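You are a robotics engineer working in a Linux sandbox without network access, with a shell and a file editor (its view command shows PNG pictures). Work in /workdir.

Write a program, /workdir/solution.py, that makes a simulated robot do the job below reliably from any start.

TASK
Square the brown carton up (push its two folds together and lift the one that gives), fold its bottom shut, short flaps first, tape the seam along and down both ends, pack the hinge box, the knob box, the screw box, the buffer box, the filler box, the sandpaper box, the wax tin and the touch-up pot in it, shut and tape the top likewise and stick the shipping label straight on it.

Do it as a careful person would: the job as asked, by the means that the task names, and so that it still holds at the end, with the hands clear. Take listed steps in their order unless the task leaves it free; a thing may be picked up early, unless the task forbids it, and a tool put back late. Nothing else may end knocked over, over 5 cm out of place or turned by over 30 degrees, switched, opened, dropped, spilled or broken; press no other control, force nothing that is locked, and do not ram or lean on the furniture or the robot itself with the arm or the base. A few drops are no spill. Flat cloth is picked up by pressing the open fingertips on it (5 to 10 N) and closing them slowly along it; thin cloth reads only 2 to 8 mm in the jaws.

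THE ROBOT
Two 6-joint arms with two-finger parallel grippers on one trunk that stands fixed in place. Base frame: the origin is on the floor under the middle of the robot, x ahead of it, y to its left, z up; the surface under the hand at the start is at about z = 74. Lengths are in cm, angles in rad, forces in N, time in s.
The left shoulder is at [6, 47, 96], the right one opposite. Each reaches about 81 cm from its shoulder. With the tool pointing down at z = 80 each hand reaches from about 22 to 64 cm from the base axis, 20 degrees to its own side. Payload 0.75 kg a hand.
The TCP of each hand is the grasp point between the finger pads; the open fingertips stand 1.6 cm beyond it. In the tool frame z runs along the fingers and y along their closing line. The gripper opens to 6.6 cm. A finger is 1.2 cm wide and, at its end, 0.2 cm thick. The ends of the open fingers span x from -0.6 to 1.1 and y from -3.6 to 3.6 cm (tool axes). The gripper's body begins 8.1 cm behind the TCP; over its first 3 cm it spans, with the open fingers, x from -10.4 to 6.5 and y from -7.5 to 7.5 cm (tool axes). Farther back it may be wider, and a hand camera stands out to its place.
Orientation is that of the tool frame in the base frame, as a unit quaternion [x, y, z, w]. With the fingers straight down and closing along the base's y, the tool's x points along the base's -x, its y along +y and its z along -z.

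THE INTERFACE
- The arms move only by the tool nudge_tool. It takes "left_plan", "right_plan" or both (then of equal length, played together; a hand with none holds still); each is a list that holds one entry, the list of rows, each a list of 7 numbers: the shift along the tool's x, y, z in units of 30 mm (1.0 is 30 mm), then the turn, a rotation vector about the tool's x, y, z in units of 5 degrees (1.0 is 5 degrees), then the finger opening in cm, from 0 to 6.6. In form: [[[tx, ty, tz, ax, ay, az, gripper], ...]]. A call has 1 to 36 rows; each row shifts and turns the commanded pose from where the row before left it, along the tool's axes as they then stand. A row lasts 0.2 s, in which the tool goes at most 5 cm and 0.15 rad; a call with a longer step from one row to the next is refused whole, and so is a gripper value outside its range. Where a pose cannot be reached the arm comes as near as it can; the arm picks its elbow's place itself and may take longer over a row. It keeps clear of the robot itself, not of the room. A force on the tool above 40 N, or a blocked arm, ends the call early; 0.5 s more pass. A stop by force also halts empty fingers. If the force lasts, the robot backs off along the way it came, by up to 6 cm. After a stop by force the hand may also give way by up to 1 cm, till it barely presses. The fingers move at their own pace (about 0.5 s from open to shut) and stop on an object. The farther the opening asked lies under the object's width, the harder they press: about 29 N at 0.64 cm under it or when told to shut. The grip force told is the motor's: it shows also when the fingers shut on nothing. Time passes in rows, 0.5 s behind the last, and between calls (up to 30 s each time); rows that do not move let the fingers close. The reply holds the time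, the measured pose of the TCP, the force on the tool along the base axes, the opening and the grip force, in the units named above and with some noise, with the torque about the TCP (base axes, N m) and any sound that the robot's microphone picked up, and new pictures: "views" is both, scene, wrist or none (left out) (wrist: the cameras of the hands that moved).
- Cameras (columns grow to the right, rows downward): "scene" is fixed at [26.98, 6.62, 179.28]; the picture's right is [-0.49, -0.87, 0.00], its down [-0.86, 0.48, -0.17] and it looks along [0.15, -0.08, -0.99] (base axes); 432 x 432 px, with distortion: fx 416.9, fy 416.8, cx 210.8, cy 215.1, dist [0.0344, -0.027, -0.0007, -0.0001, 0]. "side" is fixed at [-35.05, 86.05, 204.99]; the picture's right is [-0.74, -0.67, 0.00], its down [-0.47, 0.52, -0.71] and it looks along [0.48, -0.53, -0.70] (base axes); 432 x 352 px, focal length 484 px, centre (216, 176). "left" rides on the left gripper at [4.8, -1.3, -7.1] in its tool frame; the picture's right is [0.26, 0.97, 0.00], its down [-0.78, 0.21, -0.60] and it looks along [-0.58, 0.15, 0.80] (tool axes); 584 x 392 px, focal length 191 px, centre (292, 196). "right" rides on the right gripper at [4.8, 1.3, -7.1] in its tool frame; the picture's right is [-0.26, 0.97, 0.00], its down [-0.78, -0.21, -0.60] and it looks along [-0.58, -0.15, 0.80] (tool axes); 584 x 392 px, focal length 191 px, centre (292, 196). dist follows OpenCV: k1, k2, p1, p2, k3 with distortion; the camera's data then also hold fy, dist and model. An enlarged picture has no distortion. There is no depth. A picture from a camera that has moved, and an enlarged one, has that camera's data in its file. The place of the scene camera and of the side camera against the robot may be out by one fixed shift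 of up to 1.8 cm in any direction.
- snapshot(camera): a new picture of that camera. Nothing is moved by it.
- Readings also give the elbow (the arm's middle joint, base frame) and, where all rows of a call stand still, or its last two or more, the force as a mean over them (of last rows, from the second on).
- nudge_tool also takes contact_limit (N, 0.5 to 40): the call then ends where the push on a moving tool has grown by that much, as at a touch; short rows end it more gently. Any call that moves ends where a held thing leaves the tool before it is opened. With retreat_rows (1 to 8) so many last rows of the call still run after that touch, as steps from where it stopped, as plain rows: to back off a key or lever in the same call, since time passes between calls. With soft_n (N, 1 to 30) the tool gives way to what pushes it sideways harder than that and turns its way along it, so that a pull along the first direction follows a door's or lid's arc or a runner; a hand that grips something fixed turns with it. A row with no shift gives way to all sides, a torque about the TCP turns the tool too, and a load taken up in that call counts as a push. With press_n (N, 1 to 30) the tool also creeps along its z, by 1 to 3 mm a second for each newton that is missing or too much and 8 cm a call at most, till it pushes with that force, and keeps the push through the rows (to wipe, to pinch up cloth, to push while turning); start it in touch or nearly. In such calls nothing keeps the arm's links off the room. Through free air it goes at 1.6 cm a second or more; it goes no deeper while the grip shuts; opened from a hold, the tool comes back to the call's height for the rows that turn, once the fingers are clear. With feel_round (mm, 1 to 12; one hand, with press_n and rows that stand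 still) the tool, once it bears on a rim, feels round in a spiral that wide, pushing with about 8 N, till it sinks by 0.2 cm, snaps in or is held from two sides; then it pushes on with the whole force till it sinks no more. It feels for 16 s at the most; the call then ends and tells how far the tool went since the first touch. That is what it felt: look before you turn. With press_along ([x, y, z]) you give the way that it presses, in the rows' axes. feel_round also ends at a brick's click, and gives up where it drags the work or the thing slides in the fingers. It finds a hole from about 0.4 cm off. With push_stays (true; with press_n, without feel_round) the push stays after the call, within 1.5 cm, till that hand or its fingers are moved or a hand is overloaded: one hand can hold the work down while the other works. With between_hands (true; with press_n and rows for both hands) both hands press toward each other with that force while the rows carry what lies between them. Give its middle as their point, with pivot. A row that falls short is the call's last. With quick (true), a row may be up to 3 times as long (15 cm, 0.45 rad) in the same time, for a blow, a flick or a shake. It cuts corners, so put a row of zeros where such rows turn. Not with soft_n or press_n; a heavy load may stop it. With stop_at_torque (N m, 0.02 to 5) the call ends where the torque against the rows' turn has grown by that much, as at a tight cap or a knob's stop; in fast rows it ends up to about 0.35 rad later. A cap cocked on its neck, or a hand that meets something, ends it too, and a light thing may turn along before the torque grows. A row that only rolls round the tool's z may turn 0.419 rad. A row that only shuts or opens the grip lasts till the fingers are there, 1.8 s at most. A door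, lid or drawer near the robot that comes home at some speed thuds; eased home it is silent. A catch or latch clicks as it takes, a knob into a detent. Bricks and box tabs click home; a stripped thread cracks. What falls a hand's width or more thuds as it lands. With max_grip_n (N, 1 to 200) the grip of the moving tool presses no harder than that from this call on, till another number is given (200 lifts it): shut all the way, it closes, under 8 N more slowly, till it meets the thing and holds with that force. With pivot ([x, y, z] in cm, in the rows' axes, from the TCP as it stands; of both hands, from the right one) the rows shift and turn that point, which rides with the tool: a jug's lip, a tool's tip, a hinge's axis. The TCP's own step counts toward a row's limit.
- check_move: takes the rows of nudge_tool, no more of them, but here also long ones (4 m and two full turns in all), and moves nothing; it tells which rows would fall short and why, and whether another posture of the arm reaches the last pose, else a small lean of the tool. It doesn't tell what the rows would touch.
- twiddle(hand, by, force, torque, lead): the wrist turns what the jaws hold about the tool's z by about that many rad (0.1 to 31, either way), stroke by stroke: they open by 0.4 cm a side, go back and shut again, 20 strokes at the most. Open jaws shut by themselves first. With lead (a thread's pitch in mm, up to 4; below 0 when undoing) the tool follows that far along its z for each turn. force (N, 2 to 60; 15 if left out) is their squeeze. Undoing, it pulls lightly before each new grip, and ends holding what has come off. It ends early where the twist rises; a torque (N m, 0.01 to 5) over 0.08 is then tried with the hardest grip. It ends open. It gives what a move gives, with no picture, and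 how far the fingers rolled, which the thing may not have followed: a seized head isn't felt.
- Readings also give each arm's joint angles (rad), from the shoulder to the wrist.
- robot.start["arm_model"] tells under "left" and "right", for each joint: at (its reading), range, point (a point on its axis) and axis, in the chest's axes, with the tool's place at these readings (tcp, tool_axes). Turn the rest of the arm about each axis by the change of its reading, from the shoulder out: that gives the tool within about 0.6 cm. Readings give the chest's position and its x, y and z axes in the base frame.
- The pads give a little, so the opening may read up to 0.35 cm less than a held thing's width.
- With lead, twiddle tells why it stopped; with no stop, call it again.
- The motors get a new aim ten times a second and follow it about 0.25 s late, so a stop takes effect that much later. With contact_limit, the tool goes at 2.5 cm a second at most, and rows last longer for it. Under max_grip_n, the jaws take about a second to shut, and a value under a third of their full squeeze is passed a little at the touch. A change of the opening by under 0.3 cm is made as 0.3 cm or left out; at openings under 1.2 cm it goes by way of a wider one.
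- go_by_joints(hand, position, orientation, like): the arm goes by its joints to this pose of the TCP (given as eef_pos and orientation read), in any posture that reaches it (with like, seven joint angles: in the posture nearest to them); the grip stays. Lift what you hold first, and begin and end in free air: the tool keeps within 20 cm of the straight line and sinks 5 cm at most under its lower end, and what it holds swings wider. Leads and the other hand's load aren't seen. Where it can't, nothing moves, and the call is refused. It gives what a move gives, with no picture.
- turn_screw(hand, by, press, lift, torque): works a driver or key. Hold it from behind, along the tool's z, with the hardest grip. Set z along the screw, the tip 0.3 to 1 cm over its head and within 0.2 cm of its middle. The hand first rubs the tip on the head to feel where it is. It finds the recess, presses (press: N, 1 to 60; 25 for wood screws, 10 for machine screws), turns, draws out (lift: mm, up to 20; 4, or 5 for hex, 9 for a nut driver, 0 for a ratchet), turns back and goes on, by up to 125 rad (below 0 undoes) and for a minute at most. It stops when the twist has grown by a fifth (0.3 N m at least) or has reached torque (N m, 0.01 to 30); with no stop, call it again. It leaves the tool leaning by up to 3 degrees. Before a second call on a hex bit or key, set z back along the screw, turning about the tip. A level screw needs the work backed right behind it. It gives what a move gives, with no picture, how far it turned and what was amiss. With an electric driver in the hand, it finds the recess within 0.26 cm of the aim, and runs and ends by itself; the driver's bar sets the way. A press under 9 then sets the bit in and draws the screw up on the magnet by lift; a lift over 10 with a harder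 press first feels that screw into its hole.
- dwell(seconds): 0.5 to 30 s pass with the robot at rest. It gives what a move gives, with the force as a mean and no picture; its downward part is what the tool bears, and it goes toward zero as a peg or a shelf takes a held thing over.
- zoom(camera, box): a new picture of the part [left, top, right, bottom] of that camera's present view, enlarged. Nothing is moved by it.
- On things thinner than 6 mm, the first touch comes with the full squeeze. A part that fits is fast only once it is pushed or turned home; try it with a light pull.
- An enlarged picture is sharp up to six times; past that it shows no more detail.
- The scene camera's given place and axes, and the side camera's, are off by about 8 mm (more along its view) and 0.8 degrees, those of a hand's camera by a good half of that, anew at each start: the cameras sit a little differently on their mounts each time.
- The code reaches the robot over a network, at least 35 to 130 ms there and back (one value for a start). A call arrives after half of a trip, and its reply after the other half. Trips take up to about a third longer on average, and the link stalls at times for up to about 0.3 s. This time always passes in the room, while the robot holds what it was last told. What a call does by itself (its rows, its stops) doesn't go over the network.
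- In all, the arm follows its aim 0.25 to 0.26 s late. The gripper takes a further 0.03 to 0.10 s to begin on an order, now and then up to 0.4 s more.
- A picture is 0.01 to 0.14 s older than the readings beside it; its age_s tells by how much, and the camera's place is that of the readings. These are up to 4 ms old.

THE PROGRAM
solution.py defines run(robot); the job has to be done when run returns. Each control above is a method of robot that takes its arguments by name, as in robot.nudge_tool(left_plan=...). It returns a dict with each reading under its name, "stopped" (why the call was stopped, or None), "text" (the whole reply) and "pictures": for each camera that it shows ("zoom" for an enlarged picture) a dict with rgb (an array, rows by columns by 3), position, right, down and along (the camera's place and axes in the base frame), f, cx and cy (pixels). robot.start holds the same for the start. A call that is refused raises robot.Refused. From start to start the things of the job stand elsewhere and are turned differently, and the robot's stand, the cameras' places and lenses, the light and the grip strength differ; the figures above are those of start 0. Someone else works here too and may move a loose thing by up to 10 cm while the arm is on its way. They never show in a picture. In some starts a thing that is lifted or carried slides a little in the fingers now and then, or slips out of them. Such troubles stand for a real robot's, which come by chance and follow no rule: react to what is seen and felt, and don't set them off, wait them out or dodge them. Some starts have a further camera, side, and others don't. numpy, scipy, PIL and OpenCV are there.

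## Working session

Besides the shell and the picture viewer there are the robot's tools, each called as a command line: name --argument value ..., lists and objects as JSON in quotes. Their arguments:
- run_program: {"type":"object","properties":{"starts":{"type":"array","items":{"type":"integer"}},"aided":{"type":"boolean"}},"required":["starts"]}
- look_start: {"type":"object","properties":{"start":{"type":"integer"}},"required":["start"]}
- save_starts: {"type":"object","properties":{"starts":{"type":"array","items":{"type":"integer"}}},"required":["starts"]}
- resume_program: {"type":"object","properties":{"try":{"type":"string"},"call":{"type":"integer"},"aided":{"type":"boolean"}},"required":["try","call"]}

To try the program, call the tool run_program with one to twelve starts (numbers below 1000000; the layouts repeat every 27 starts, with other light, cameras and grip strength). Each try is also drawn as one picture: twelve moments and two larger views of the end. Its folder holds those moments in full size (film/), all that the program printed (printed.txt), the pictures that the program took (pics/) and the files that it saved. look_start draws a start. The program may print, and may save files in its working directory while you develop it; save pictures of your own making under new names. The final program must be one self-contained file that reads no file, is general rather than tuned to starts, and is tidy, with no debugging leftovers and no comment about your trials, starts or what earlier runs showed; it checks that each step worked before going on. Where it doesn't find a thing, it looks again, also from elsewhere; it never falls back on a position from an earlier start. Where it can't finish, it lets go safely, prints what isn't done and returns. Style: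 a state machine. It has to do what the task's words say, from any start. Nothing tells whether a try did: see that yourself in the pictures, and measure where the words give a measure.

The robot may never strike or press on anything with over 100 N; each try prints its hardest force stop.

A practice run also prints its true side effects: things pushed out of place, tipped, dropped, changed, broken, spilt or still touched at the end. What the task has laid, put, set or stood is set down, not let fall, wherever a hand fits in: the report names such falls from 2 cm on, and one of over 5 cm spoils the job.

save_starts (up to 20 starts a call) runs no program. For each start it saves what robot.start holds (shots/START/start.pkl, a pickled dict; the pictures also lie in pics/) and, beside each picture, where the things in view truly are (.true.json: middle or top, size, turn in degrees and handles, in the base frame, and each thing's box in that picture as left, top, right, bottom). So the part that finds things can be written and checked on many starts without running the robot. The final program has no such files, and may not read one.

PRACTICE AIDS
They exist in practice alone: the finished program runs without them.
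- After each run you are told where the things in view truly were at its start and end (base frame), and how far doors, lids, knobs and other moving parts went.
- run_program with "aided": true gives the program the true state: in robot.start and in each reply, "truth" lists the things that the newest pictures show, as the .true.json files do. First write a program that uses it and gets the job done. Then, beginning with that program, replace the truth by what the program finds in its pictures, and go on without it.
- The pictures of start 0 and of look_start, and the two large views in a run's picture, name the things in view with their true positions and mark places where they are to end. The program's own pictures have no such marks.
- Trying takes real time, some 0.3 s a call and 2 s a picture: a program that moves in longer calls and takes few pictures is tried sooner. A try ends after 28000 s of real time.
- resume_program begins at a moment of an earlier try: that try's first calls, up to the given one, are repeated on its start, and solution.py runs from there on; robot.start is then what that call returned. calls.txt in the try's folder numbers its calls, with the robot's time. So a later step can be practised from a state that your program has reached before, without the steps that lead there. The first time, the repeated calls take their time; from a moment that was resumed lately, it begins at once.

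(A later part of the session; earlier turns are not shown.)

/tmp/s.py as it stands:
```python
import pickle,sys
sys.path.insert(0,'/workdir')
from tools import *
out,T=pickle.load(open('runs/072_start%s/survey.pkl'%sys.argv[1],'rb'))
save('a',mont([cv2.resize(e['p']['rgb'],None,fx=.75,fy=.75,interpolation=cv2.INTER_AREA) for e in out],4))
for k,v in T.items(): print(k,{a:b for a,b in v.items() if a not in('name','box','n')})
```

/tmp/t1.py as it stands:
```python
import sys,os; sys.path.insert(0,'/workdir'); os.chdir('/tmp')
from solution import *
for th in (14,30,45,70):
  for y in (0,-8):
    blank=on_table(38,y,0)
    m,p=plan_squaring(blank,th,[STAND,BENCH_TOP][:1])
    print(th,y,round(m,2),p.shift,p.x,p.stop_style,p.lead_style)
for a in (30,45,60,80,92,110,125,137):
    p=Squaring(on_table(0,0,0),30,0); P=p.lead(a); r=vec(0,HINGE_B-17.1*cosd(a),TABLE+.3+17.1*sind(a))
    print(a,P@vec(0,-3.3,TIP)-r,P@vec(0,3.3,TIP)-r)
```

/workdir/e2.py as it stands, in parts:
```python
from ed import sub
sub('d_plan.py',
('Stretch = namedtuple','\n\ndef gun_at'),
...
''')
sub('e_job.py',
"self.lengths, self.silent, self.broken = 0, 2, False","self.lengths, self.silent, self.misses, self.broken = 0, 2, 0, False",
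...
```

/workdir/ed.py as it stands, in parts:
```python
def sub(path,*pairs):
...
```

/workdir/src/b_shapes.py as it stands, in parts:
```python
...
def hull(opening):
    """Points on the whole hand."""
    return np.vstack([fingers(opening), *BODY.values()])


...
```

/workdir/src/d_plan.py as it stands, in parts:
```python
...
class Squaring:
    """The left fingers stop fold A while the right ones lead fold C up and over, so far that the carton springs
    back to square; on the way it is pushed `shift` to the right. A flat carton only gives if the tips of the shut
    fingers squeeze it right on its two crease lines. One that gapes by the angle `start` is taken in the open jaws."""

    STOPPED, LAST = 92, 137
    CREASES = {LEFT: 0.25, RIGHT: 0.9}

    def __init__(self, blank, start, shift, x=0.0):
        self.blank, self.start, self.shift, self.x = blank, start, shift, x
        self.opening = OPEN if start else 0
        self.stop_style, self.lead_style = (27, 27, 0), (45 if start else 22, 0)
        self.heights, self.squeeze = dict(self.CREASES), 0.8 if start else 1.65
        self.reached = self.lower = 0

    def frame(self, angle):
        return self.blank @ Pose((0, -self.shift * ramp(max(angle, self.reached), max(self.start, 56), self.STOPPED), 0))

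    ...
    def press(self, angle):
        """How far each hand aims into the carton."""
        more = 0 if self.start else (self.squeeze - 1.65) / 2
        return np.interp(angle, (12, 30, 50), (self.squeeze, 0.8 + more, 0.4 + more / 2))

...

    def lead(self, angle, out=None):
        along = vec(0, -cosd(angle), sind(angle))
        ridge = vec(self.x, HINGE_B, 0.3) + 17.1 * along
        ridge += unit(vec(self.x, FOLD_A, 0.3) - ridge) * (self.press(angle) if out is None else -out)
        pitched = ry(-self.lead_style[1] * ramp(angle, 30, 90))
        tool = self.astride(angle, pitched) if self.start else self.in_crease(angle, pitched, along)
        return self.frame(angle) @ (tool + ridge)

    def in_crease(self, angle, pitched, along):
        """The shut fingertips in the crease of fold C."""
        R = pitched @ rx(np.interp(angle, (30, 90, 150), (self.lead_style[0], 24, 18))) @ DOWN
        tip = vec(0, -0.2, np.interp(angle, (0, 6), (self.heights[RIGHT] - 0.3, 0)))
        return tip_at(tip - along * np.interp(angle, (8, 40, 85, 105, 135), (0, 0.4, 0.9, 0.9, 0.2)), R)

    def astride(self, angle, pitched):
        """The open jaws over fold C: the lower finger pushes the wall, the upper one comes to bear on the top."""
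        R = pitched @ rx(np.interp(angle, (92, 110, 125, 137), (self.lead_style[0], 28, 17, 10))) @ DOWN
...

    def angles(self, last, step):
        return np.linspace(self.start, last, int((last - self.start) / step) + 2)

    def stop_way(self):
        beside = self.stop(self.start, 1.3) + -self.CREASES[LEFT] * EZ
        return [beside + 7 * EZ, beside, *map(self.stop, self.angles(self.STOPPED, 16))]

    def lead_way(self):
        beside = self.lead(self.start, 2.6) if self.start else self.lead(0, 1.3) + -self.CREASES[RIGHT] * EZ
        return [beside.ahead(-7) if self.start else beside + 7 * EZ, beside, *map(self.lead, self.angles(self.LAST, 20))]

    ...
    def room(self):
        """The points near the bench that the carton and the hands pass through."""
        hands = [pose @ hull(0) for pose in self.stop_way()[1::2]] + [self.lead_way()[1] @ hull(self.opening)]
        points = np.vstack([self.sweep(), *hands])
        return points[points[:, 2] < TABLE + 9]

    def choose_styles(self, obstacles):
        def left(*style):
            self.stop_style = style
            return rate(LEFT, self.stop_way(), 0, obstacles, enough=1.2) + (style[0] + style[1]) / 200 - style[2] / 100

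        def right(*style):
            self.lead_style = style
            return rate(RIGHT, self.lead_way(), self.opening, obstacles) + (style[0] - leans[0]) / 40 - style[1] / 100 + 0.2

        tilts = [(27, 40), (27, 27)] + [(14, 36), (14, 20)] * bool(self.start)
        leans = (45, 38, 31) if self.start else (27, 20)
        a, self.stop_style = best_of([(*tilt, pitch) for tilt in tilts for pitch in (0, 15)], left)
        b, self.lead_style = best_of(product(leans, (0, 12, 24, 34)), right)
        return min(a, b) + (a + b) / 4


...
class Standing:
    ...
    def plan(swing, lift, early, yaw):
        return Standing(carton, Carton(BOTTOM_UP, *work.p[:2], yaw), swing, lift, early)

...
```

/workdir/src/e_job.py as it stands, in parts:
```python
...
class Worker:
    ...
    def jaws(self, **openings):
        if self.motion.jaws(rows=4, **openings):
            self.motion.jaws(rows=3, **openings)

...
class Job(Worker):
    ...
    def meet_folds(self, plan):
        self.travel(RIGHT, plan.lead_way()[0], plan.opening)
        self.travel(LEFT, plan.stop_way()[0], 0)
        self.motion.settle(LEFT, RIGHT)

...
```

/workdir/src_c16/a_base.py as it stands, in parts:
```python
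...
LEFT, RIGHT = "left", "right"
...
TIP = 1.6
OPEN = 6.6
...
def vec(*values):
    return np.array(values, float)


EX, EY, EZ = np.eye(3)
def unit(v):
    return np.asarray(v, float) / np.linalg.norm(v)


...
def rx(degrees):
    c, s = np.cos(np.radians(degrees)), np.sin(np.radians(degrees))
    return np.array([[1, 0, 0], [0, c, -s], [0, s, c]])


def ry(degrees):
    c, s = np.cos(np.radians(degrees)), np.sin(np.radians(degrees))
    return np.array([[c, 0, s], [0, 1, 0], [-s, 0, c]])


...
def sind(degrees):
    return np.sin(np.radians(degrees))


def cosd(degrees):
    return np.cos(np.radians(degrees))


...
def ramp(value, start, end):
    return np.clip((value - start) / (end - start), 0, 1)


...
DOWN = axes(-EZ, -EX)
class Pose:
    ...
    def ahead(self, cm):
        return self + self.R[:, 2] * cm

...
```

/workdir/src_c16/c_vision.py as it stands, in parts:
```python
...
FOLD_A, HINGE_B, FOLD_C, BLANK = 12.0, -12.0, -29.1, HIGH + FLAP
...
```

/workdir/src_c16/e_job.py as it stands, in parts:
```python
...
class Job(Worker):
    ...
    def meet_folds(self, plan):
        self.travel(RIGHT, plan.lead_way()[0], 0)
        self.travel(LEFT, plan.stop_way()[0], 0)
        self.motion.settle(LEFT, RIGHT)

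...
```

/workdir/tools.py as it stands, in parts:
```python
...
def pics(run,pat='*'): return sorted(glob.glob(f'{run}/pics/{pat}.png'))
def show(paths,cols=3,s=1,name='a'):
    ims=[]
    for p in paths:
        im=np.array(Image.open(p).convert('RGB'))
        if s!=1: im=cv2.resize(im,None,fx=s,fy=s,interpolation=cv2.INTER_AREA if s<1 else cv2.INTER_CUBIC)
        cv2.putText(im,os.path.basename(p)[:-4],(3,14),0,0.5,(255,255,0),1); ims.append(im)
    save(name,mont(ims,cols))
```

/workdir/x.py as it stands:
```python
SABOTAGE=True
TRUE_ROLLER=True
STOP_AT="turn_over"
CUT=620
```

View /workdir/v/a.png

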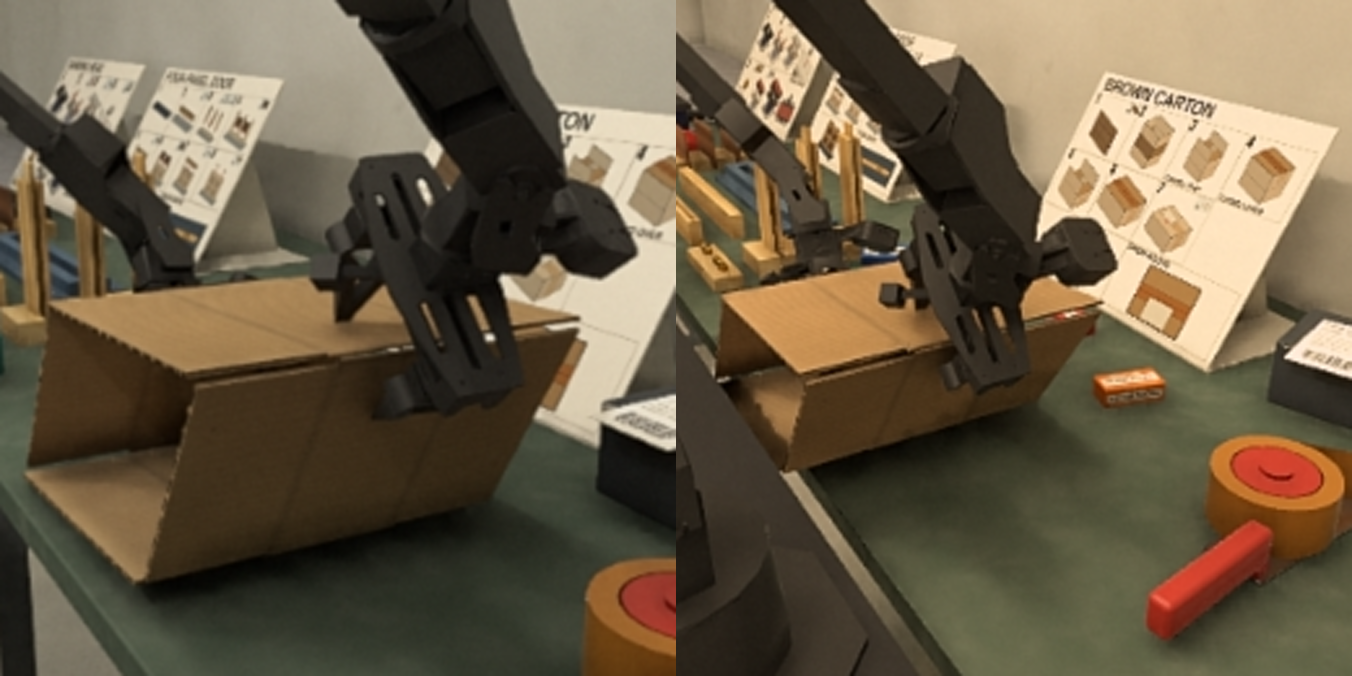

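```bash
cd /workdir; cat > e3.py <<'EOF'
from ed import sub
sub('d_plan.py',
"One that gapes by the angle `start` is taken in the open jaws.","One that gapes is met at the angle `start`.",
"        self.opening = OPEN if start else 0\n","",
"(27, 27, 0), (45 if start else 22, 0)","(27, 27, 0), (-25 if start else 22, 0)",
('    def lead(self, angle, out=None):','    def angles(self, last, step):'),
'''    def lead(self, angle, out=None):
        """The fingertips in the crease of fold C or, if the carton gapes, the fingers' slanting side against it."""
        tilt, pitch = self.lead_style
        along = vec(0, -cosd(angle), sind(angle))
        ridge = vec(self.x, HINGE_B, 0.3) + 17.1 * along
        ridge += unit(vec(self.x, FOLD_A, 0.3) - ridge) * (self.press(angle) if out is None else -out)
        if self.start:
            tilt, touch = np.interp(angle, (15, 45, 92), (10, 0, tilt)), vec(0.25, 0.95, -0.4)
            ridge -= along * (np.interp(angle, (45, 85, 105, 135), (0, 0.9, 0.9, 0.2)) + self.lower * ramp(angle, 135, 105))
        else:
            tilt, touch = np.interp(angle, (30, 90, 150), (tilt, 24, 18)), TIP * EZ
            ridge += vec(0, -0.2, np.interp(angle, (0, 6), (self.heights[RIGHT] - 0.3, 0)))
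            ridge -= along * np.interp(angle, (8, 40, 85, 105, 135), (0, 0.4, 0.9, 0.9, 0.2))
        return self.frame(angle) @ Pose(ridge, ry(-pitch * ramp(angle, 30, 90)) @ rx(tilt) @ DOWN) @ Pose(-touch)

''',
"self.lead(self.start, 2.6)","self.lead(self.start, 2.2)",
"[beside.ahead(-7) if self.start else beside + 7 * EZ, beside,","[beside + 7 * EZ, beside,",
"hull(self.opening)","hull(0)",
"self.lead_way(), self.opening, obstacles) + (style[0] - leans[0]) / 40","self.lead_way(), 0, obstacles) - abs(style[0] - leans[0]) / 40",
"leans = (45, 38, 31) if","leans = (-25, -17) if",
)
sub('e_job.py',"plan.lead_way()[0], plan.opening)","plan.lead_way()[0], 0)")
EOF
python3 e3.py; ./mk.sh x.py; sed -i '/^for a in/,$d' /tmp/t1.py; python3 /tmp/t1.py; grep -v "^[0-9]" runs/090_start62/log.txt | cut -c1-200; sed -n 60,175p src/c_vision.py; sed -n 336,428p src/c_vision.py
```

```text
14 0 4.56 9 0 (27, 40, 0) (-25, 0)
14 -8 4.67 0 0 (27, 40, 0) (-25, 0)
30 0 4.56 9 0 (27, 40, 0) (-25, 0)
30 -8 4.67 0 0 (27, 40, 0) (-25, 0)
45 0 4.56 9 0 (27, 40, 0) (-25, 0)
45 -8 4.67 0 0 (27, 40, 0) (-25, 0)
70 0 4.56 9 0 (27, 40, 0) (-25, 0)
70 -8 4.67 0 0 (27, 40, 0) (-25, 0)
STATE survey 0 t 0
  SEARCH flat carton True [45.12 -3.07] -> [45.28 -2.97] [0.5 -1. ] 0
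  SEARCH tape gun True [43.5 -40. ] -> [43.58 -40. ] [-0.5 -0.8] -1
  SEARCH hinge box True [33.25 12.88] -> [33.31 12.81] [0.6 -0.7] -1
  SEARCH knob box True [32.25 22.69] -> [32.31 22.69] [0.7 -0.6] -1
  SEARCH screw box True [48.5 18.19] -> [48.69 18.25] [1. -0.9] -2
  SEARCH buffer box True [41.81 21.81] -> [41.94 21.81] [0.8 -0.7] -2
  SEARCH sandpaper box True [62.75 6.88] -> [62.88 6.88] [0.7 -1.2] -2
  SEARCH wax tin True [59.5 24.19] -> [59.56 24.19] [1. -1.1] -0
  SEARCH touch-up pot True [49.94 27.5 ] -> [50.19 27.44] [1.1 -1.1] 0
  WARN survey:1778 left slack -17 at 13/14 q=[35. 47. 11. -11. 106. 31.]
  WARN survey:1778 left slack -12 at 0/7 q=[37. 45. 16. -10. 105. 38.]
  SEARCH flat carton True [45.28 -2.97] -> [45.4 -3.1] [0.6 -1.1] 0
  SEARCH tape gun True [43.58 -40. ] -> [43.58 -40. ] [-0.5 -0.8] -1
  SEARCH hinge box True [33.31 12.81] -> [33.38 12.81] [0.7 -0.7] -2
  SEARCH knob box True [32.31 22.69] -> [32.38 22.62] [0.8 -0.7] -2
  SEARCH screw box True [48.69 18.25] -> [48.75 18.25] [1. -0.9] -2
  SEARCH buffer box True [41.94 21.81] -> [42. 21.75] [0.9 -0.8] -1
  SEARCH sandpaper box True [62.88 6.88] -> [62.94 6.88] [0.7 -1.2] 0
  SEARCH wax tin True [59.56 24.19] -> [59.62 24.25] [1. -1.1] -0
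  SEARCH touch-up pot True [50.19 27.44] -> [50.19 27.38] [1.1 -1.1] 0
TROUBLE survey 24 the cameras do not show shipping label, filler box [1788]
STATE recover 25 t 74
STATE survey 25 t 74
  SEARCH flat carton True [45.4 -3.1] -> [45.15 -2.97] [0.4 -1. ] -0
  SEARCH tape gun True [43.58 -40. ] -> [43.73 -39.77] [-0.4 -0.6] -1
  SEARCH hinge box True [33.38 12.81] -> [33.25 12.94] [0.5 -0.6] -2
  SEARCH knob box True [32.38 22.62] -> [32.25 22.75] [0.6 -0.6] -0
  SEARCH screw box True [48.75 18.25] -> [48.56 18.38] [0.9 -0.8] -1
  SEARCH buffer box True [42. 21.75] -> [42. 21.88] [0.9 -0.6] 0
  SEARCH sandpaper box True [62.94 6.88] -> [62.88 7.12] [0.7 -1. ] -3
  SEARCH wax tin True [59.62 24.25] -> [59.5 24.25] [0.9 -1.1] -0
  SEARCH touch-up pot True [50.19 27.38] -> [50. 27.62] [0.9 -0.9] 0
  SEARCH flat carton True [45.15 -2.97] -> [45.27 -3.1 ] [0.5 -1.1] -0
  SEARCH tape gun True [43.73 -39.77] -> [43.65 -39.85] [-0.5 -0.6] -1
  SEARCH hinge box True [33.25 12.94] -> [33.44 12.69] [0.7 -0.8] -0
  SEARCH knob box True [32.25 22.75] -> [32.31 22.69] [0.7 -0.6] -2
  SEARCH screw box True [48.56 18.38] -> [48.75 18.25] [1. -0.9] -2
  SEARCH buffer box True [42. 21.88] -> [42. 21.75] [0.9 -0.8] -2
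  SEARCH filler box False [62.31 34.56] -> [62.31 34.56] [1. -1.] -1
  SEARCH sandpaper box True [62.88 7.12] -> [62.88 6.88] [0.7 -1.2] -2
  SEARCH wax tin True [59.5 24.25] -> [59.56 24.19] [1. -1.1] -0
  SEARCH touch-up pot True [50. 27.62] -> [50.12 27.5 ] [1. -1.] 0
  WARN survey:1778 left slack -17 at 13/14 q=[35. 47. 11. -11. 106. 31.]
  WARN survey:1778 left slack -12 at 0/7 q=[37. 45. 16. -10. 105. 38.]
  SEARCH flat carton True [45.27 -3.1 ] -> [45.27 -3.1 ] [0.5 -1.1] 0
  SEARCH tape gun True [43.65 -39.85] -> [43.59 -39.86] [-0.5 -0.7] -1
  SEARCH hinge box True [33.44 12.69] -> [33.38 12.69] [0.7 -0.8] -0
  SEARCH knob box True [32.31 22.69] -> [32.38 22.56] [0.8 -0.7] -0
  SEARCH screw box True [48.75 18.25] -> [48.69 18.12] [1. -1.1] -2
  SEARCH buffer box True [42. 21.75] -> [41.94 21.62] [0.8 -0.9] 0
  SEARCH filler box True [62.31 34.56] -> [62.38 34.38] [1.1 -1.2] -1
  SEARCH sandpaper box True [62.88 6.88] -> [62.88 6.88] [0.7 -1.2] -2
  SEARCH wax tin True [59.56 24.19] -> [59.62 24.25] [1. -1.1] -0
  SEARCH touch-up pot True [50.12 27.5 ] -> [50.19 27.38] [1.1 -1.1] 0
TROUBLE survey 49 the cameras do not show shipping label [1788]
STATE recover 50 t 155
STATE give_up 50 t 155
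END done 51 t 155 ['squaring the carton', 'shutting the bottom', 'taping the bottom', 'turning the carton over', 'packing', 'shutting the top', 'taping the top', 'labelling']


def find_fingertips(view, mask):
    pixels = np.argwhere(cv2.morphologyEx(mask, cv2.MORPH_OPEN, np.ones((2, 2))))[:, ::-1]
    found = []
    for side in (-1, 1):
        end, root = view.pixels(view.seat.inv() @ np.array([(1, side * 3.4, TIP), (2, side * 4.3, -3)]))
        near = pixels[np.linalg.norm(pixels - end, axis=1) < 35]
        reach = near @ unit(end - root)
        found.append(near[reach > reach.max() - 2].mean(axis=0))
    return np.array(found)


def match_features(views, masks):
    """Pairs of rays to the same spot: the numbers of the two views and the ray in each."""
    sift = cv2.SIFT_create(contrastThreshold=0.02, enable_precise_upscale=True)
    features, pairs = [], []
    for i, view in enumerate(views):
        free = 1 - cv2.dilate(masks[view.arm.hand], np.ones((13, 13)))
        keys, looks = sift.detectAndCompute(cv2.cvtColor(view.rgb, cv2.COLOR_RGB2GRAY), free)
        if len(keys) < 10:
            continue
        rays = np.array([[*((vec(*key.pt) + 0.5 - view.centre) / view.f), 1] for key in keys])
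        looks = np.sqrt(looks / looks.sum(axis=1, keepdims=True))
        for j, other_rays, other_looks in features:
            unlike = np.sqrt(np.maximum(2 - 2 * looks @ other_looks.T, 0))
            best, two = unlike.argmin(axis=1), np.partition(unlike, 1, axis=1)
            sure = (unlike.argmin(axis=0)[best] == np.arange(len(best))) & (two[:, 0] < 0.75 * two[:, 1])
            pairs += [(i, j, *rays[k], *other_rays[best[k]]) for k in np.flatnonzero(sure)]
        features.append((i, rays, looks))
    return np.array(pairs)


def ray_misses(views, pairs):
    """By how many pixels each pair of rays fails to meet."""
    places, turns = map(np.array, zip(*[(pose.p, pose.R) for pose in map(View.place, views)]))
    i, j = pairs[:, :2].astype(int).T
    a, b = np.einsum("nij,nj->ni", turns[i], pairs[:, 2:5]), np.einsum("nij,nj->ni", turns[j], pairs[:, 5:])
    base = places[j] - places[i]
    slopes = [np.einsum("nij,ni->nj", turns[k], np.cross(base, ray))[:, :2] for k, ray in ((i, b), (j, a))]
    return views[0].f * (a * np.cross(base, b)).sum(axis=1) / np.linalg.norm(np.hstack(slopes), axis=1)


class Calibration:
    """Finds the joint offsets, gear play and camera mounts under which views taken with open fingers agree."""

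    SPREAD = np.tile(np.repeat([1, 2.5, 0.12, 0.35, 0.5], [3, 3, 6, 3, 3]), 2)

    def __init__(self, views):
        self.views, self.tips, masks = views, {}, {}
        for hand in SIDE:
            own = [view for view in views if view.arm.hand == hand]
            balance(own[0].arm, own)
            masks[hand] = np.uint8(np.percentile([(view.rgb * view.arm.gain).max(axis=2) for view in own], 85, axis=0) < 78)
            self.tips[hand] = own[0], find_fingertips(own[0], masks[hand])
        self.pairs = match_features(views, masks)
        self.x = np.zeros(len(self.SPREAD))
        self.height = None
        self.solve(20, 12, 8, 5, 3, 2, 1.4, 1, 0.7, 0.7, 0.7)

    def mean_height(self):
        return np.mean([view.pose.p[2] for view in self.views])

    def misses(self, x):
        others = [x / self.SPREAD]
        for (view, seen), part in zip(self.tips.values(), x.reshape(2, -1)):
            arm, side = view.arm, -SIDE[view.arm.hand]
            arm.offsets, arm.play = part[:6], part[6:12]
            arm.mount = Pose(part[12:15], from_rotvec(np.radians(part[15:])))
            others.append((view.pixels((view.seat @ arm.mount).inv() @ (FINGERTIPS * vec(1, side, 1))[::side]) - seen).ravel())
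        rays = ray_misses(self.views, self.pairs)
        return np.concatenate([rays, *others, [(self.mean_height() - self.height) / 0.01] if self.height else []])

    def solve(self, *scales):
        count = len(self.pairs)
        for scale in scales:
            now = self.misses(self.x)
            slopes = np.array([(self.misses(self.x + step * 1e-4) - now) / 1e-4 for step in np.eye(len(self.x))])
            weights = np.r_[0.3 / (1 + (now[:count] / scale) ** 2) / max(1, scale), np.ones(len(now) - count)]
            self.x = self.x - np.linalg.solve(slopes * weights @ slopes.T, slopes @ (weights * now))
        self.agreeing = (abs(self.misses(self.x)[:count]) < 1).sum()
        for view in self.views:
            view.develop()

    def lower(self, cm):
        """Corrects a calibration under which the bench seems too high by so much."""
        self.height = self.mean_height() - 0.65 * cm
        self.solve(1, 0.7, 0.7)


# ---------------------------------------------------------------- fitting outlines

def look_of(own, partly=(), maybe=(), hiding=range(BLUE, GREEN + 1)):
    """What each colour says for a thing being there: its own, those it partly has, may have, or may hide behind."""
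    worth = np.full(GREEN + 1, -1, np.float32)
    for colours, value in ((hiding, -0.4), ((UNSEEN, OTHER, *maybe), 0), (partly, 0.05), (own, 1)):
        worth[list(colours)] = value
    return worth


class Window:
    """The part of a view in which a thing is fitted, with each pixel's worth."""

    def __init__(self, view, look, points, margin):
        self.view, self.margin = view, margin
        local = view.local(points)
        self.range = np.linalg.norm(local.mean(axis=0))
        pixels = view.pixels(np.c_[local[:, :2], np.maximum(local[:, 2], 1)])
        border = margin * view.f / max(local[:, 2].mean(), 8)
        size = view.colours.shape[::-1]
        self.low = np.clip(pixels.min(axis=0) - border, 0, size).astype(int)
        high = np.clip(pixels.max(axis=0) + border, 0, size).astype(int)
        self.worth = look[view.colours[self.low[1]:high[1], self.low[0]:high[0]]] * (local[:, 2].max() > 3)
        self.own = (self.worth == 1).sum()
        self.zoom = 1
        if self.own and max(self.worth.shape) < 110:
    def blocks(self):
        return [(Block if len(shape) <= 8 else Cylinder).around(self.name, self.pose, shape) for shape in self.shapes]


class Item(Thing):
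    """One of the goods; its frame lies in the middle of its underside, with x along its length."""

    def __init__(self, name, colour, size, round_=False):
        self.colour, self.round = colour, round_
        look = look_of([GREY, WHITE]) if colour == WHITE else \
            look_of([colour], [GREY, WHITE], [CARD] if colour in (ORANGE, YELLOW) else [])
        super().__init__(name, look, [], (0, 0, 0), 0, (0,) if round_ else (0, 45, 90, 135), (1, 1, 0 if round_ else 12))
        self.resize(size)

    def resize(self, size):
        self.size = self.length, self.width, self.height = size
        self.mark, self.patch = EZ * self.height * 0.8, self.width
        half = vec(self.length, self.width, 0) / 2
        self.shapes = [drum(0, half[0], 0, self.height) if self.round else corners(-half, half + EZ * self.height)]


def make_items():
    return {item.name: item for item in (
        Item("hinge box", BLUE, (7, 4.8, 3.6)), Item("knob box", TEAL, (5, 4.8, 4)),
        Item("screw box", YELLOW, (5.8, 4, 2.8)), Item("buffer box", RED, (5.5, 3.8, 2.2)),
        Item("filler box", ORANGE, (7, 3.4, 2.2)), Item("sandpaper box", PURPLE, (7, 4.8, 2.5)),
        Item("wax tin", GREEN, (5, 5, 2.6), True), Item("touch-up pot", WHITE, (4.4, 4.4, 4), True))}


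class Gun(Thing):
    def __init__(self):
        shapes = [drum(ROLL, ROLL_RADIUS, 0.3, 5.4), corners((-15, -3, 1.2), (-1.9, -0.5, 4.6))]
        super().__init__("tape gun", look_of([RED, ORANGE], maybe=[CARD]), shapes, ROLL + EZ * 5, 10,
                         range(-180, 180, 30), (1.2, 1.2, 10))
        self.band = np.vstack([drum(ROLLER, 1.2, 0.5, 5.3), [(8.7, 2.9, 0.5), (8.7, 2.9, 5.3)]])

    def blocks(self):
        return super().blocks() + [Block.around(self.name, self.pose, corners((7, -6.4, 0), (15.4, -1, 5.8)))]


class Label(Thing):
    """The label on its feeder; x runs from its free end into the feeder."""

    def __init__(self):
        sheet = corners((-LABEL_LONG, -LABEL_WIDE, FEEDER_HIGH), (LABEL_LONG, LABEL_WIDE, FEEDER_HIGH))[::2]
        super().__init__("shipping label", look_of([WHITE], [GREY]), [sheet], EZ * FEEDER_HIGH, 8, range(-60, 90, 30))

    def blocks(self):
        return [Block.around("label feeder", self.pose, corners((-3.3, -6, 0), (8.5, 6, FEEDER_HIGH))), *super().blocks()]


CARTON_LOOK = look_of([CARD], maybe=[ORANGE, YELLOW])
FOLD_A, HINGE_B, FOLD_C, BLANK = 12.0, -12.0, -29.1, HIGH + FLAP


class Blank(Thing):
    """The flat carton; its frame lies under the middle of the lower long wall, with y toward that wall's fold."""

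    def __init__(self):
        sheet = np.array([(x, y, z) for x in (-BLANK, BLANK) for y, z in ((FOLD_A, 0.1), (FOLD_A, 0.7), (HINGE_B, 0.1), (FOLD_C, 1.1))])
        super().__init__("flat carton", CARTON_LOOK, [sheet], (0, (FOLD_A + FOLD_C) / 2, 0.8), 24, range(-60, 61, 30), (2, 2, 5))


class Clutter:
    """The rest of what stands on the bench: all room through which no view has shown the bare bench."""

    CELLS = (80, 140, 32)
    name, low, high = "clutter", vec(10, -75, TABLE + 0.5), vec(90, 65, TABLE + 32)

    def __init__(self, views, things):
        cells = np.moveaxis(np.indices(self.CELLS), 0, -1) + self.low
        bare = np.zeros(self.CELLS, int)
        for view in views:
            bare += view.colour_at(cells, cv2.morphologyEx(np.uint8(view.colours == BENCH), cv2.MORPH_OPEN, np.ones((3, 3))))
        bench = np.zeros(self.CELLS[:2], np.uint8)
        seen = cv2.morphologyEx(np.uint8(bare[:, :, 0] > 1), cv2.MORPH_OPEN, np.ones((3, 3)))
        cv2.fillConvexPoly(bench, cv2.convexHull(cv2.findNonZero(seen)), 1)
        self.inland = ndimage.distance_transform_edt(bench)
        taken = (bare[:, :, 0] == 0) & (self.inland > 2)
        for block in (block for thing in things for block in thing.blocks()):
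            taken &= block.distance(cells[:, :, 0] * vec(1, 1, 0) + EZ * block.pose.p[2]) > 1.6
        taken = ndimage.binary_opening(taken, np.ones((2, 2)))
        self.solid = np.logical_and.accumulate((bare == 0) & taken[..., None], axis=2)
        self.field = np.float32(ndimage.distance_transform_edt(~self.solid) - ndimage.distance_transform_edt(self.solid)) - 0.5

    def distance(self, points):
        cells = points - self.low
        beyond = np.linalg.norm(cells - np.clip(cells, 0, np.array(self.CELLS) - 1), axis=-1)
        return ndimage.map_coordinates(self.field, np.moveaxis(cells, -1, 0), order=1, mode="nearest") + beyond

    def margin(self, points):
        """How far inside the bench's edge the points lie."""
        return ndimage.map_coordinates(self.inland, (points - self.low)[:, :2].T, order=1, mode="nearest")
```

```bash
cd /workdir; sed -n 1,59p src/c_vision.py; python3 - <<'EOF'
from tools import *
P=pics('runs/090_start62'); print([os.path.basename(p) for p in P[:24]])
P=[p for p in P if 'left' in p or 'right' in p][2:18]
show([P[k] for k in (2,3,6,7,5,9)],cols=3,s=.9)
EOF
```

```text
# ---------------------------------------------------------------- pictures

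UNSEEN, OTHER, BENCH, CARD, GREY, WHITE, BLUE, TEAL, YELLOW, RED, ORANGE, PURPLE, GREEN = range(13)
BENCH_RGB = vec(84, 96, 79)
PALETTE = {GREY: (0, 360, 0, 0.2, 0.3), BENCH: (72, 155, 0.09, 0.4, 0.19), WHITE: (0, 360, 0, 0.2, 0.66),
           CARD: (20, 47, 0.3, 0.68, 0.17), BLUE: (200, 245, 0.4, 1, 0.1), TEAL: (158, 198, 0.36, 1, 0.1),
           YELLOW: (44, 66, 0.55, 1, 0.15), RED: (340, 372, 0.45, 1, 0.12), ORANGE: (12, 38, 0.68, 1, 0.15),
           PURPLE: (252, 300, 0.3, 1, 0.1), GREEN: (92, 145, 0.4, 1, 0.1)}
FINGERTIPS = np.array([(0.55, -3.35, TIP), (0.3, 3.6, TIP)])


def to_hsv(rgb):
    return cv2.split(cv2.cvtColor(np.float32(rgb) / 255, cv2.COLOR_RGB2HSV))


class View:
    """A hand camera's picture and the joint angles it was taken at."""

    def __init__(self, arm, picture):
        self.arm, self.rgb = arm, picture["rgb"]
        self.f, self.centre = picture["f"], vec(picture["cx"], picture["cy"])
        self.joints, self.way = inverse(arm.hand, arm.reported, arm.joints), arm.way.copy()
        self.seat = arm.reported.inv() @ Pose(picture["position"], axes(picture["along"], picture["right"]))
        self.develop()

    def place(self):
        arm = self.arm
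        self.pose = forward(arm.hand, self.joints + arm.offsets + arm.play * self.way) @ self.seat @ arm.mount
        return self.pose

    def develop(self):
        """Sorts the pixels into the colours of PALETTE: hue from, hue to, saturation from, to, least brightness."""
        hue, saturation, value = to_hsv(cv2.GaussianBlur(np.float32(self.rgb * self.arm.gain), (0, 0), 0.5))
        self.colours = np.where(value > 0.27, OTHER, UNSEEN).astype(np.uint8)
        for colour, (h0, h1, s0, s1, v0) in PALETTE.items():
            self.colours[((hue - h0) % 360 <= h1 - h0) & (saturation >= s0) & (saturation <= s1) & (value > v0)] = colour
        self.place()

    def local(self, points):
        return (points - self.pose.p) @ self.pose.R

    def pixels(self, local):
        return self.centre - 0.5 + self.f * local[..., :2] / np.maximum(local[..., 2:], 1e-3)

    def colour_at(self, points, colours=None):
        colours = self.colours if colours is None else colours
        u, v = np.moveaxis(np.round(self.pixels(self.local(points))).astype(int), -1, 0)
        height, width = colours.shape
        inside = (u >= 0) & (u < width) & (v >= 0) & (v < height)
        return np.where(inside, colours[v * inside, u * inside], UNSEEN)


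def balance(arm, views):
    """Sets the camera's colour gains by the green of the bench."""
    rgb = np.vstack([view.rgb for view in views])
    hue, saturation, value = to_hsv(rgb)
    arm.gain = BENCH_RGB / np.median(rgb[(abs(hue - 130) < 60) & (abs(saturation - 0.24) < 0.16) & (value > 0.2)], axis=0)
['000_left.png', '000_right.png', '000_scene.png', '000_side.png', '001_left.png', '001_right.png', '002_left.png', '002_right.png', '003_left.png', '003_right.png', '005_left.png', '005_right.png', '006_left.png', '006_right.png', '007_left.png', '007_right.png', '009_left.png', '009_right.png', '010_left.png', '010_right.png', '012_left.png', '012_right.png', '014_left.png', '014_right.png']
```

View /workdir/v/a.png

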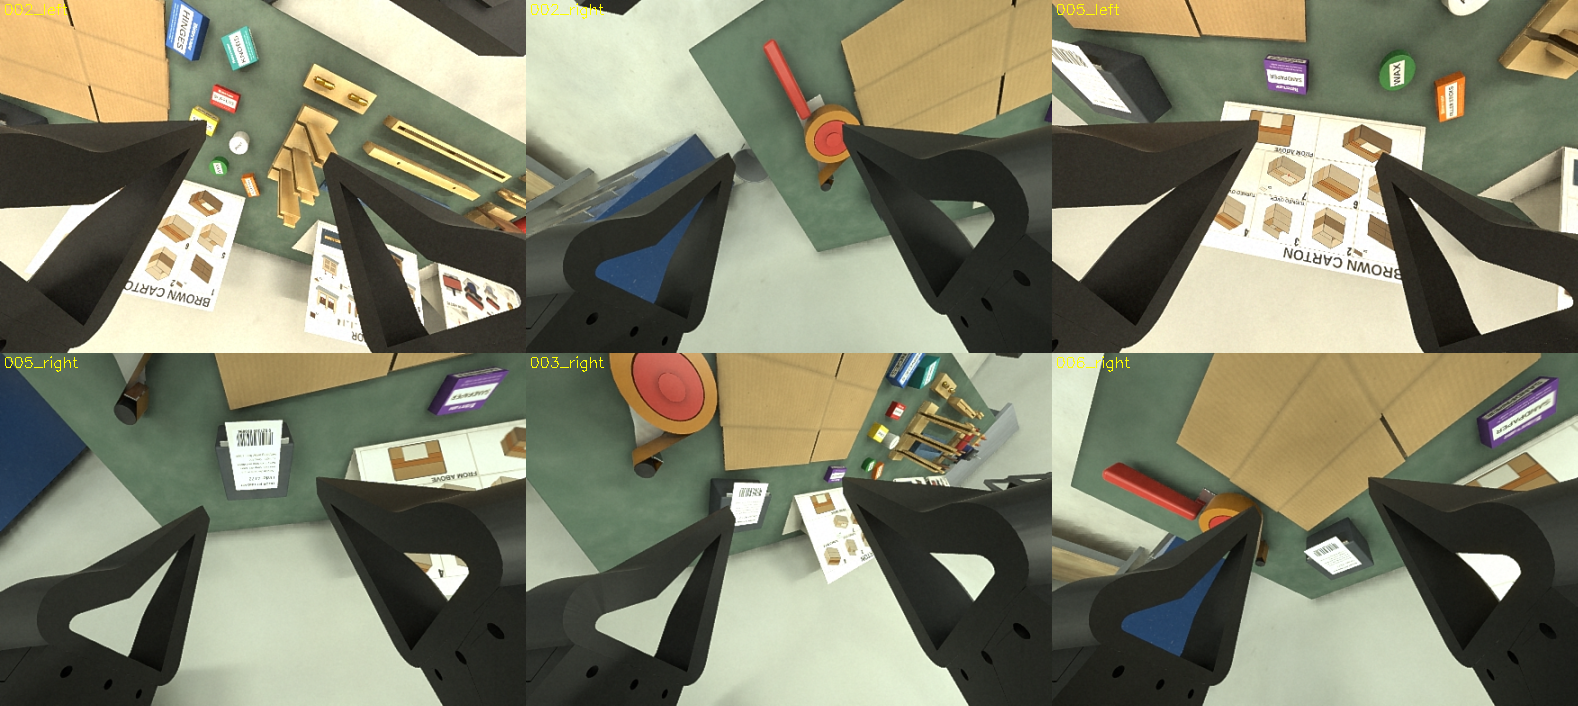

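```bash
cd /workdir; ls *.py *.sh | tr '\n' ' '; cat runs/090_start62/pics/002_right.json; ls runs | wc -l; ls -d runs/0[6-9]*_start* | sed 's/.*start//' | sort -n | uniq | tr '\n' ' '; grep -l "survey" t_*.py
```

```text
ba.py cal.py dr.sh dry.py e1.py e2.py e3.py ed.py far_tab.py geo.py h1.py lag.py lag2.py lag3.py lay.py lg.py lg.sh mk.sh p1.py rect.py res.py sm.sh solution.py st.sh t2.py t3.py t4.py t_cal.py t_far.py t_gun.py t_reach.py t_rect.py t_vis.py tl.sh tools.py tp.sh tv.py x.py x0.py {"position": [31.3, -40.2, 110.72], "right": [0.4148, 0.9098, 0.0082], "down": [0.7326, -0.3393, 0.5902], "along": [0.5397, -0.2388, -0.8073], "f": 190.6, "cx": 292.0, "cy": 196.0, "age_s": 0.029}140
0 2 8 12 17 20 25 27 28 29 30 31 32 33 34 35 36 37 38 39 43 44 47 49 51 60 62 65 66 69 70 71 75 78 80 83 86 t_cal.py
t_vis.py
```

```bash
cd /workdir; cat t_vis.py | head -50; ls runs | tr '\n' ' ' | cut -c1-2200; cat runs/090_start62/pics/000_right.json; du -sh runs; df -h . | tail -1
```

```text
import sys,glob,pickle,time
for f in ('a_base','b_shapes','c_vision'): exec(open('src/%s.py'%f).read())
from tools import save,mont,truth,st
np.set_printoptions(precision=2,suppress=True,linewidth=200)
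def load(run):
    out,T=pickle.load(open(run+'/survey.pkl','rb')); arms={h:Arm(h,st(0)) for h in SIDE}; V=[]
    for e in out:
        a=arms[e['h']]; a.joints=e['q']; a.way=e['way']; a.reported=Pose(*e['rep']); V.append(View(a,e['p']))
    return V,arms,T
PAINT=np.uint8([(0,0,0),(255,0,255),(60,90,60),(180,140,90),(130,130,130),(255,255,255),(0,0,255),(0,200,200),(255,255,0),(255,0,0),(255,128,0),(140,0,200),(0,255,0)])

def things(V):
    out={}
    for t in (Blank(),Gun(),Label(),*make_items().values()):
        t.pose,t.match=find_thing(V,t,[o for o in out.values() if o.name!='flat carton']); out[t.name]=t
    return out
def report(W,T):
    for n,t in W.items():
        k={'flat carton':'brown carton','tape gun':'red tape gun'}.get(n,n); yaw=T[k]['yaw']+(90 if n in('flat carton','shipping label') else 0)
        print(' %s %s %.0f m%.2f'%(n[:4],np.round(t.pose.p[:2]-T[k]['centre'][:2],1),wrap(t.yaw-yaw,90 if 'knob' in n else 180)*(not getattr(t,'round',0)),t.match),end='')
    print()
if __name__=='__main__':
  for run in sorted(glob.glob('runs/072*')):
    V,arms,T=load(run); t=time.time(); c=Calibration(V); W=things(V)
    dz=[seeming_rise(V,i) for i in W.values() if isinstance(i,Item)]; print(run,c.agreeing,np.round(dz,1),*c.x.reshape(2,-1)[:,6:12]); c.lower(np.median(dz)); W=things(V)
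    print('  ->',c.agreeing,'%.2f'%np.median([seeming_rise(V,i) for i in W.values() if isinstance(i,Item)]),'%.1fs'%(time.time()-t)); report(W,T)
def overlay(v,shapes,col=(255,0,255),im=None):
    im=np.clip(v.rgb*v.arm.gain,0,255).astype(np.uint8) if im is None else im
    for sh in shapes:
        l=v.local(sh)
        if l[:,2].min()>1: cv2.polylines(im,[cv2.convexHull(np.int32(v.pixels(l)*16))],True,col,1,cv2.LINE_AA,4)
    return im
002_start1 004_start2 005_start2 006_start2 007_start1 007_start2 008_start2 009_start4 010_start2 011_start2 012_start16 012_start26 013_start2 014_start2 015_start2 016_start2 017_start2 018_start2 019_start2 020_start2 021_start2 022_start2 023_start2 024_start2 025_start2 026_start2 027_start2 028_start2 029_start2 030_start2 031_start2 032_start2 033_start2 034_start2 035_start2 036_start2 037_start2 038_start2 039_start2 040_start2 041_start2 042_start2 043_start2 044_start2 045_start2 046_start2 047_start2 048_start2 049_start2 050_start2 051_start2 052_start2 053_start2 054_start2 055_start2 056_start2 057_start2 058_start2 059_start2 060_start2 061_start2 062_start2 063_start2 064_start2 065_start2 066_start2 067_start2 068_start2 069_start2 070_start2 071_start2 072_start12 072_start17 072_start2 072_start20 072_start25 072_start8 073_start29 073_start34 073_start36 073_start37 074_start29 074_start35 074_start47 075_start29 076_start29 077_start29 077_start35 077_start47 078_start29 078_start31 078_start44 078_start47 079_start31 080_start31 081_start31 082_start31 083_start31 084_start0 085_start0 086_start29 086_start31 086_start44 086_start47 087_start29 087_start31 087_start38 087_start47 088_start29 088_start31 088_start33 088_start34 088_start38 088_start43 088_start44 088_start47 089_start27 089_start28 089_start30 089_start32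 089_start33 089_start35 089_start38 089_start39 089_start43 089_start44 089_start49 089_start51 090_start60 090_start62 090_start65 090_start66 090_start69 090_start70 090_start71 090_start75 090_start78 090_start80 090_start83 090_start86 
{"position": [22.84, -7.43, 114.24], "right": [0.2557, 0.9667, -0.0139], "down": [0.7783, -0.1973, 0.596], "along": [0.5734, -0.1632, -0.8028], "f": 190.6, "cx": 292.0, "cy": 196.0, "age_s": 0.026}3.2G	runs
/dev/vda        252G  4.8G   77G   6% /
```

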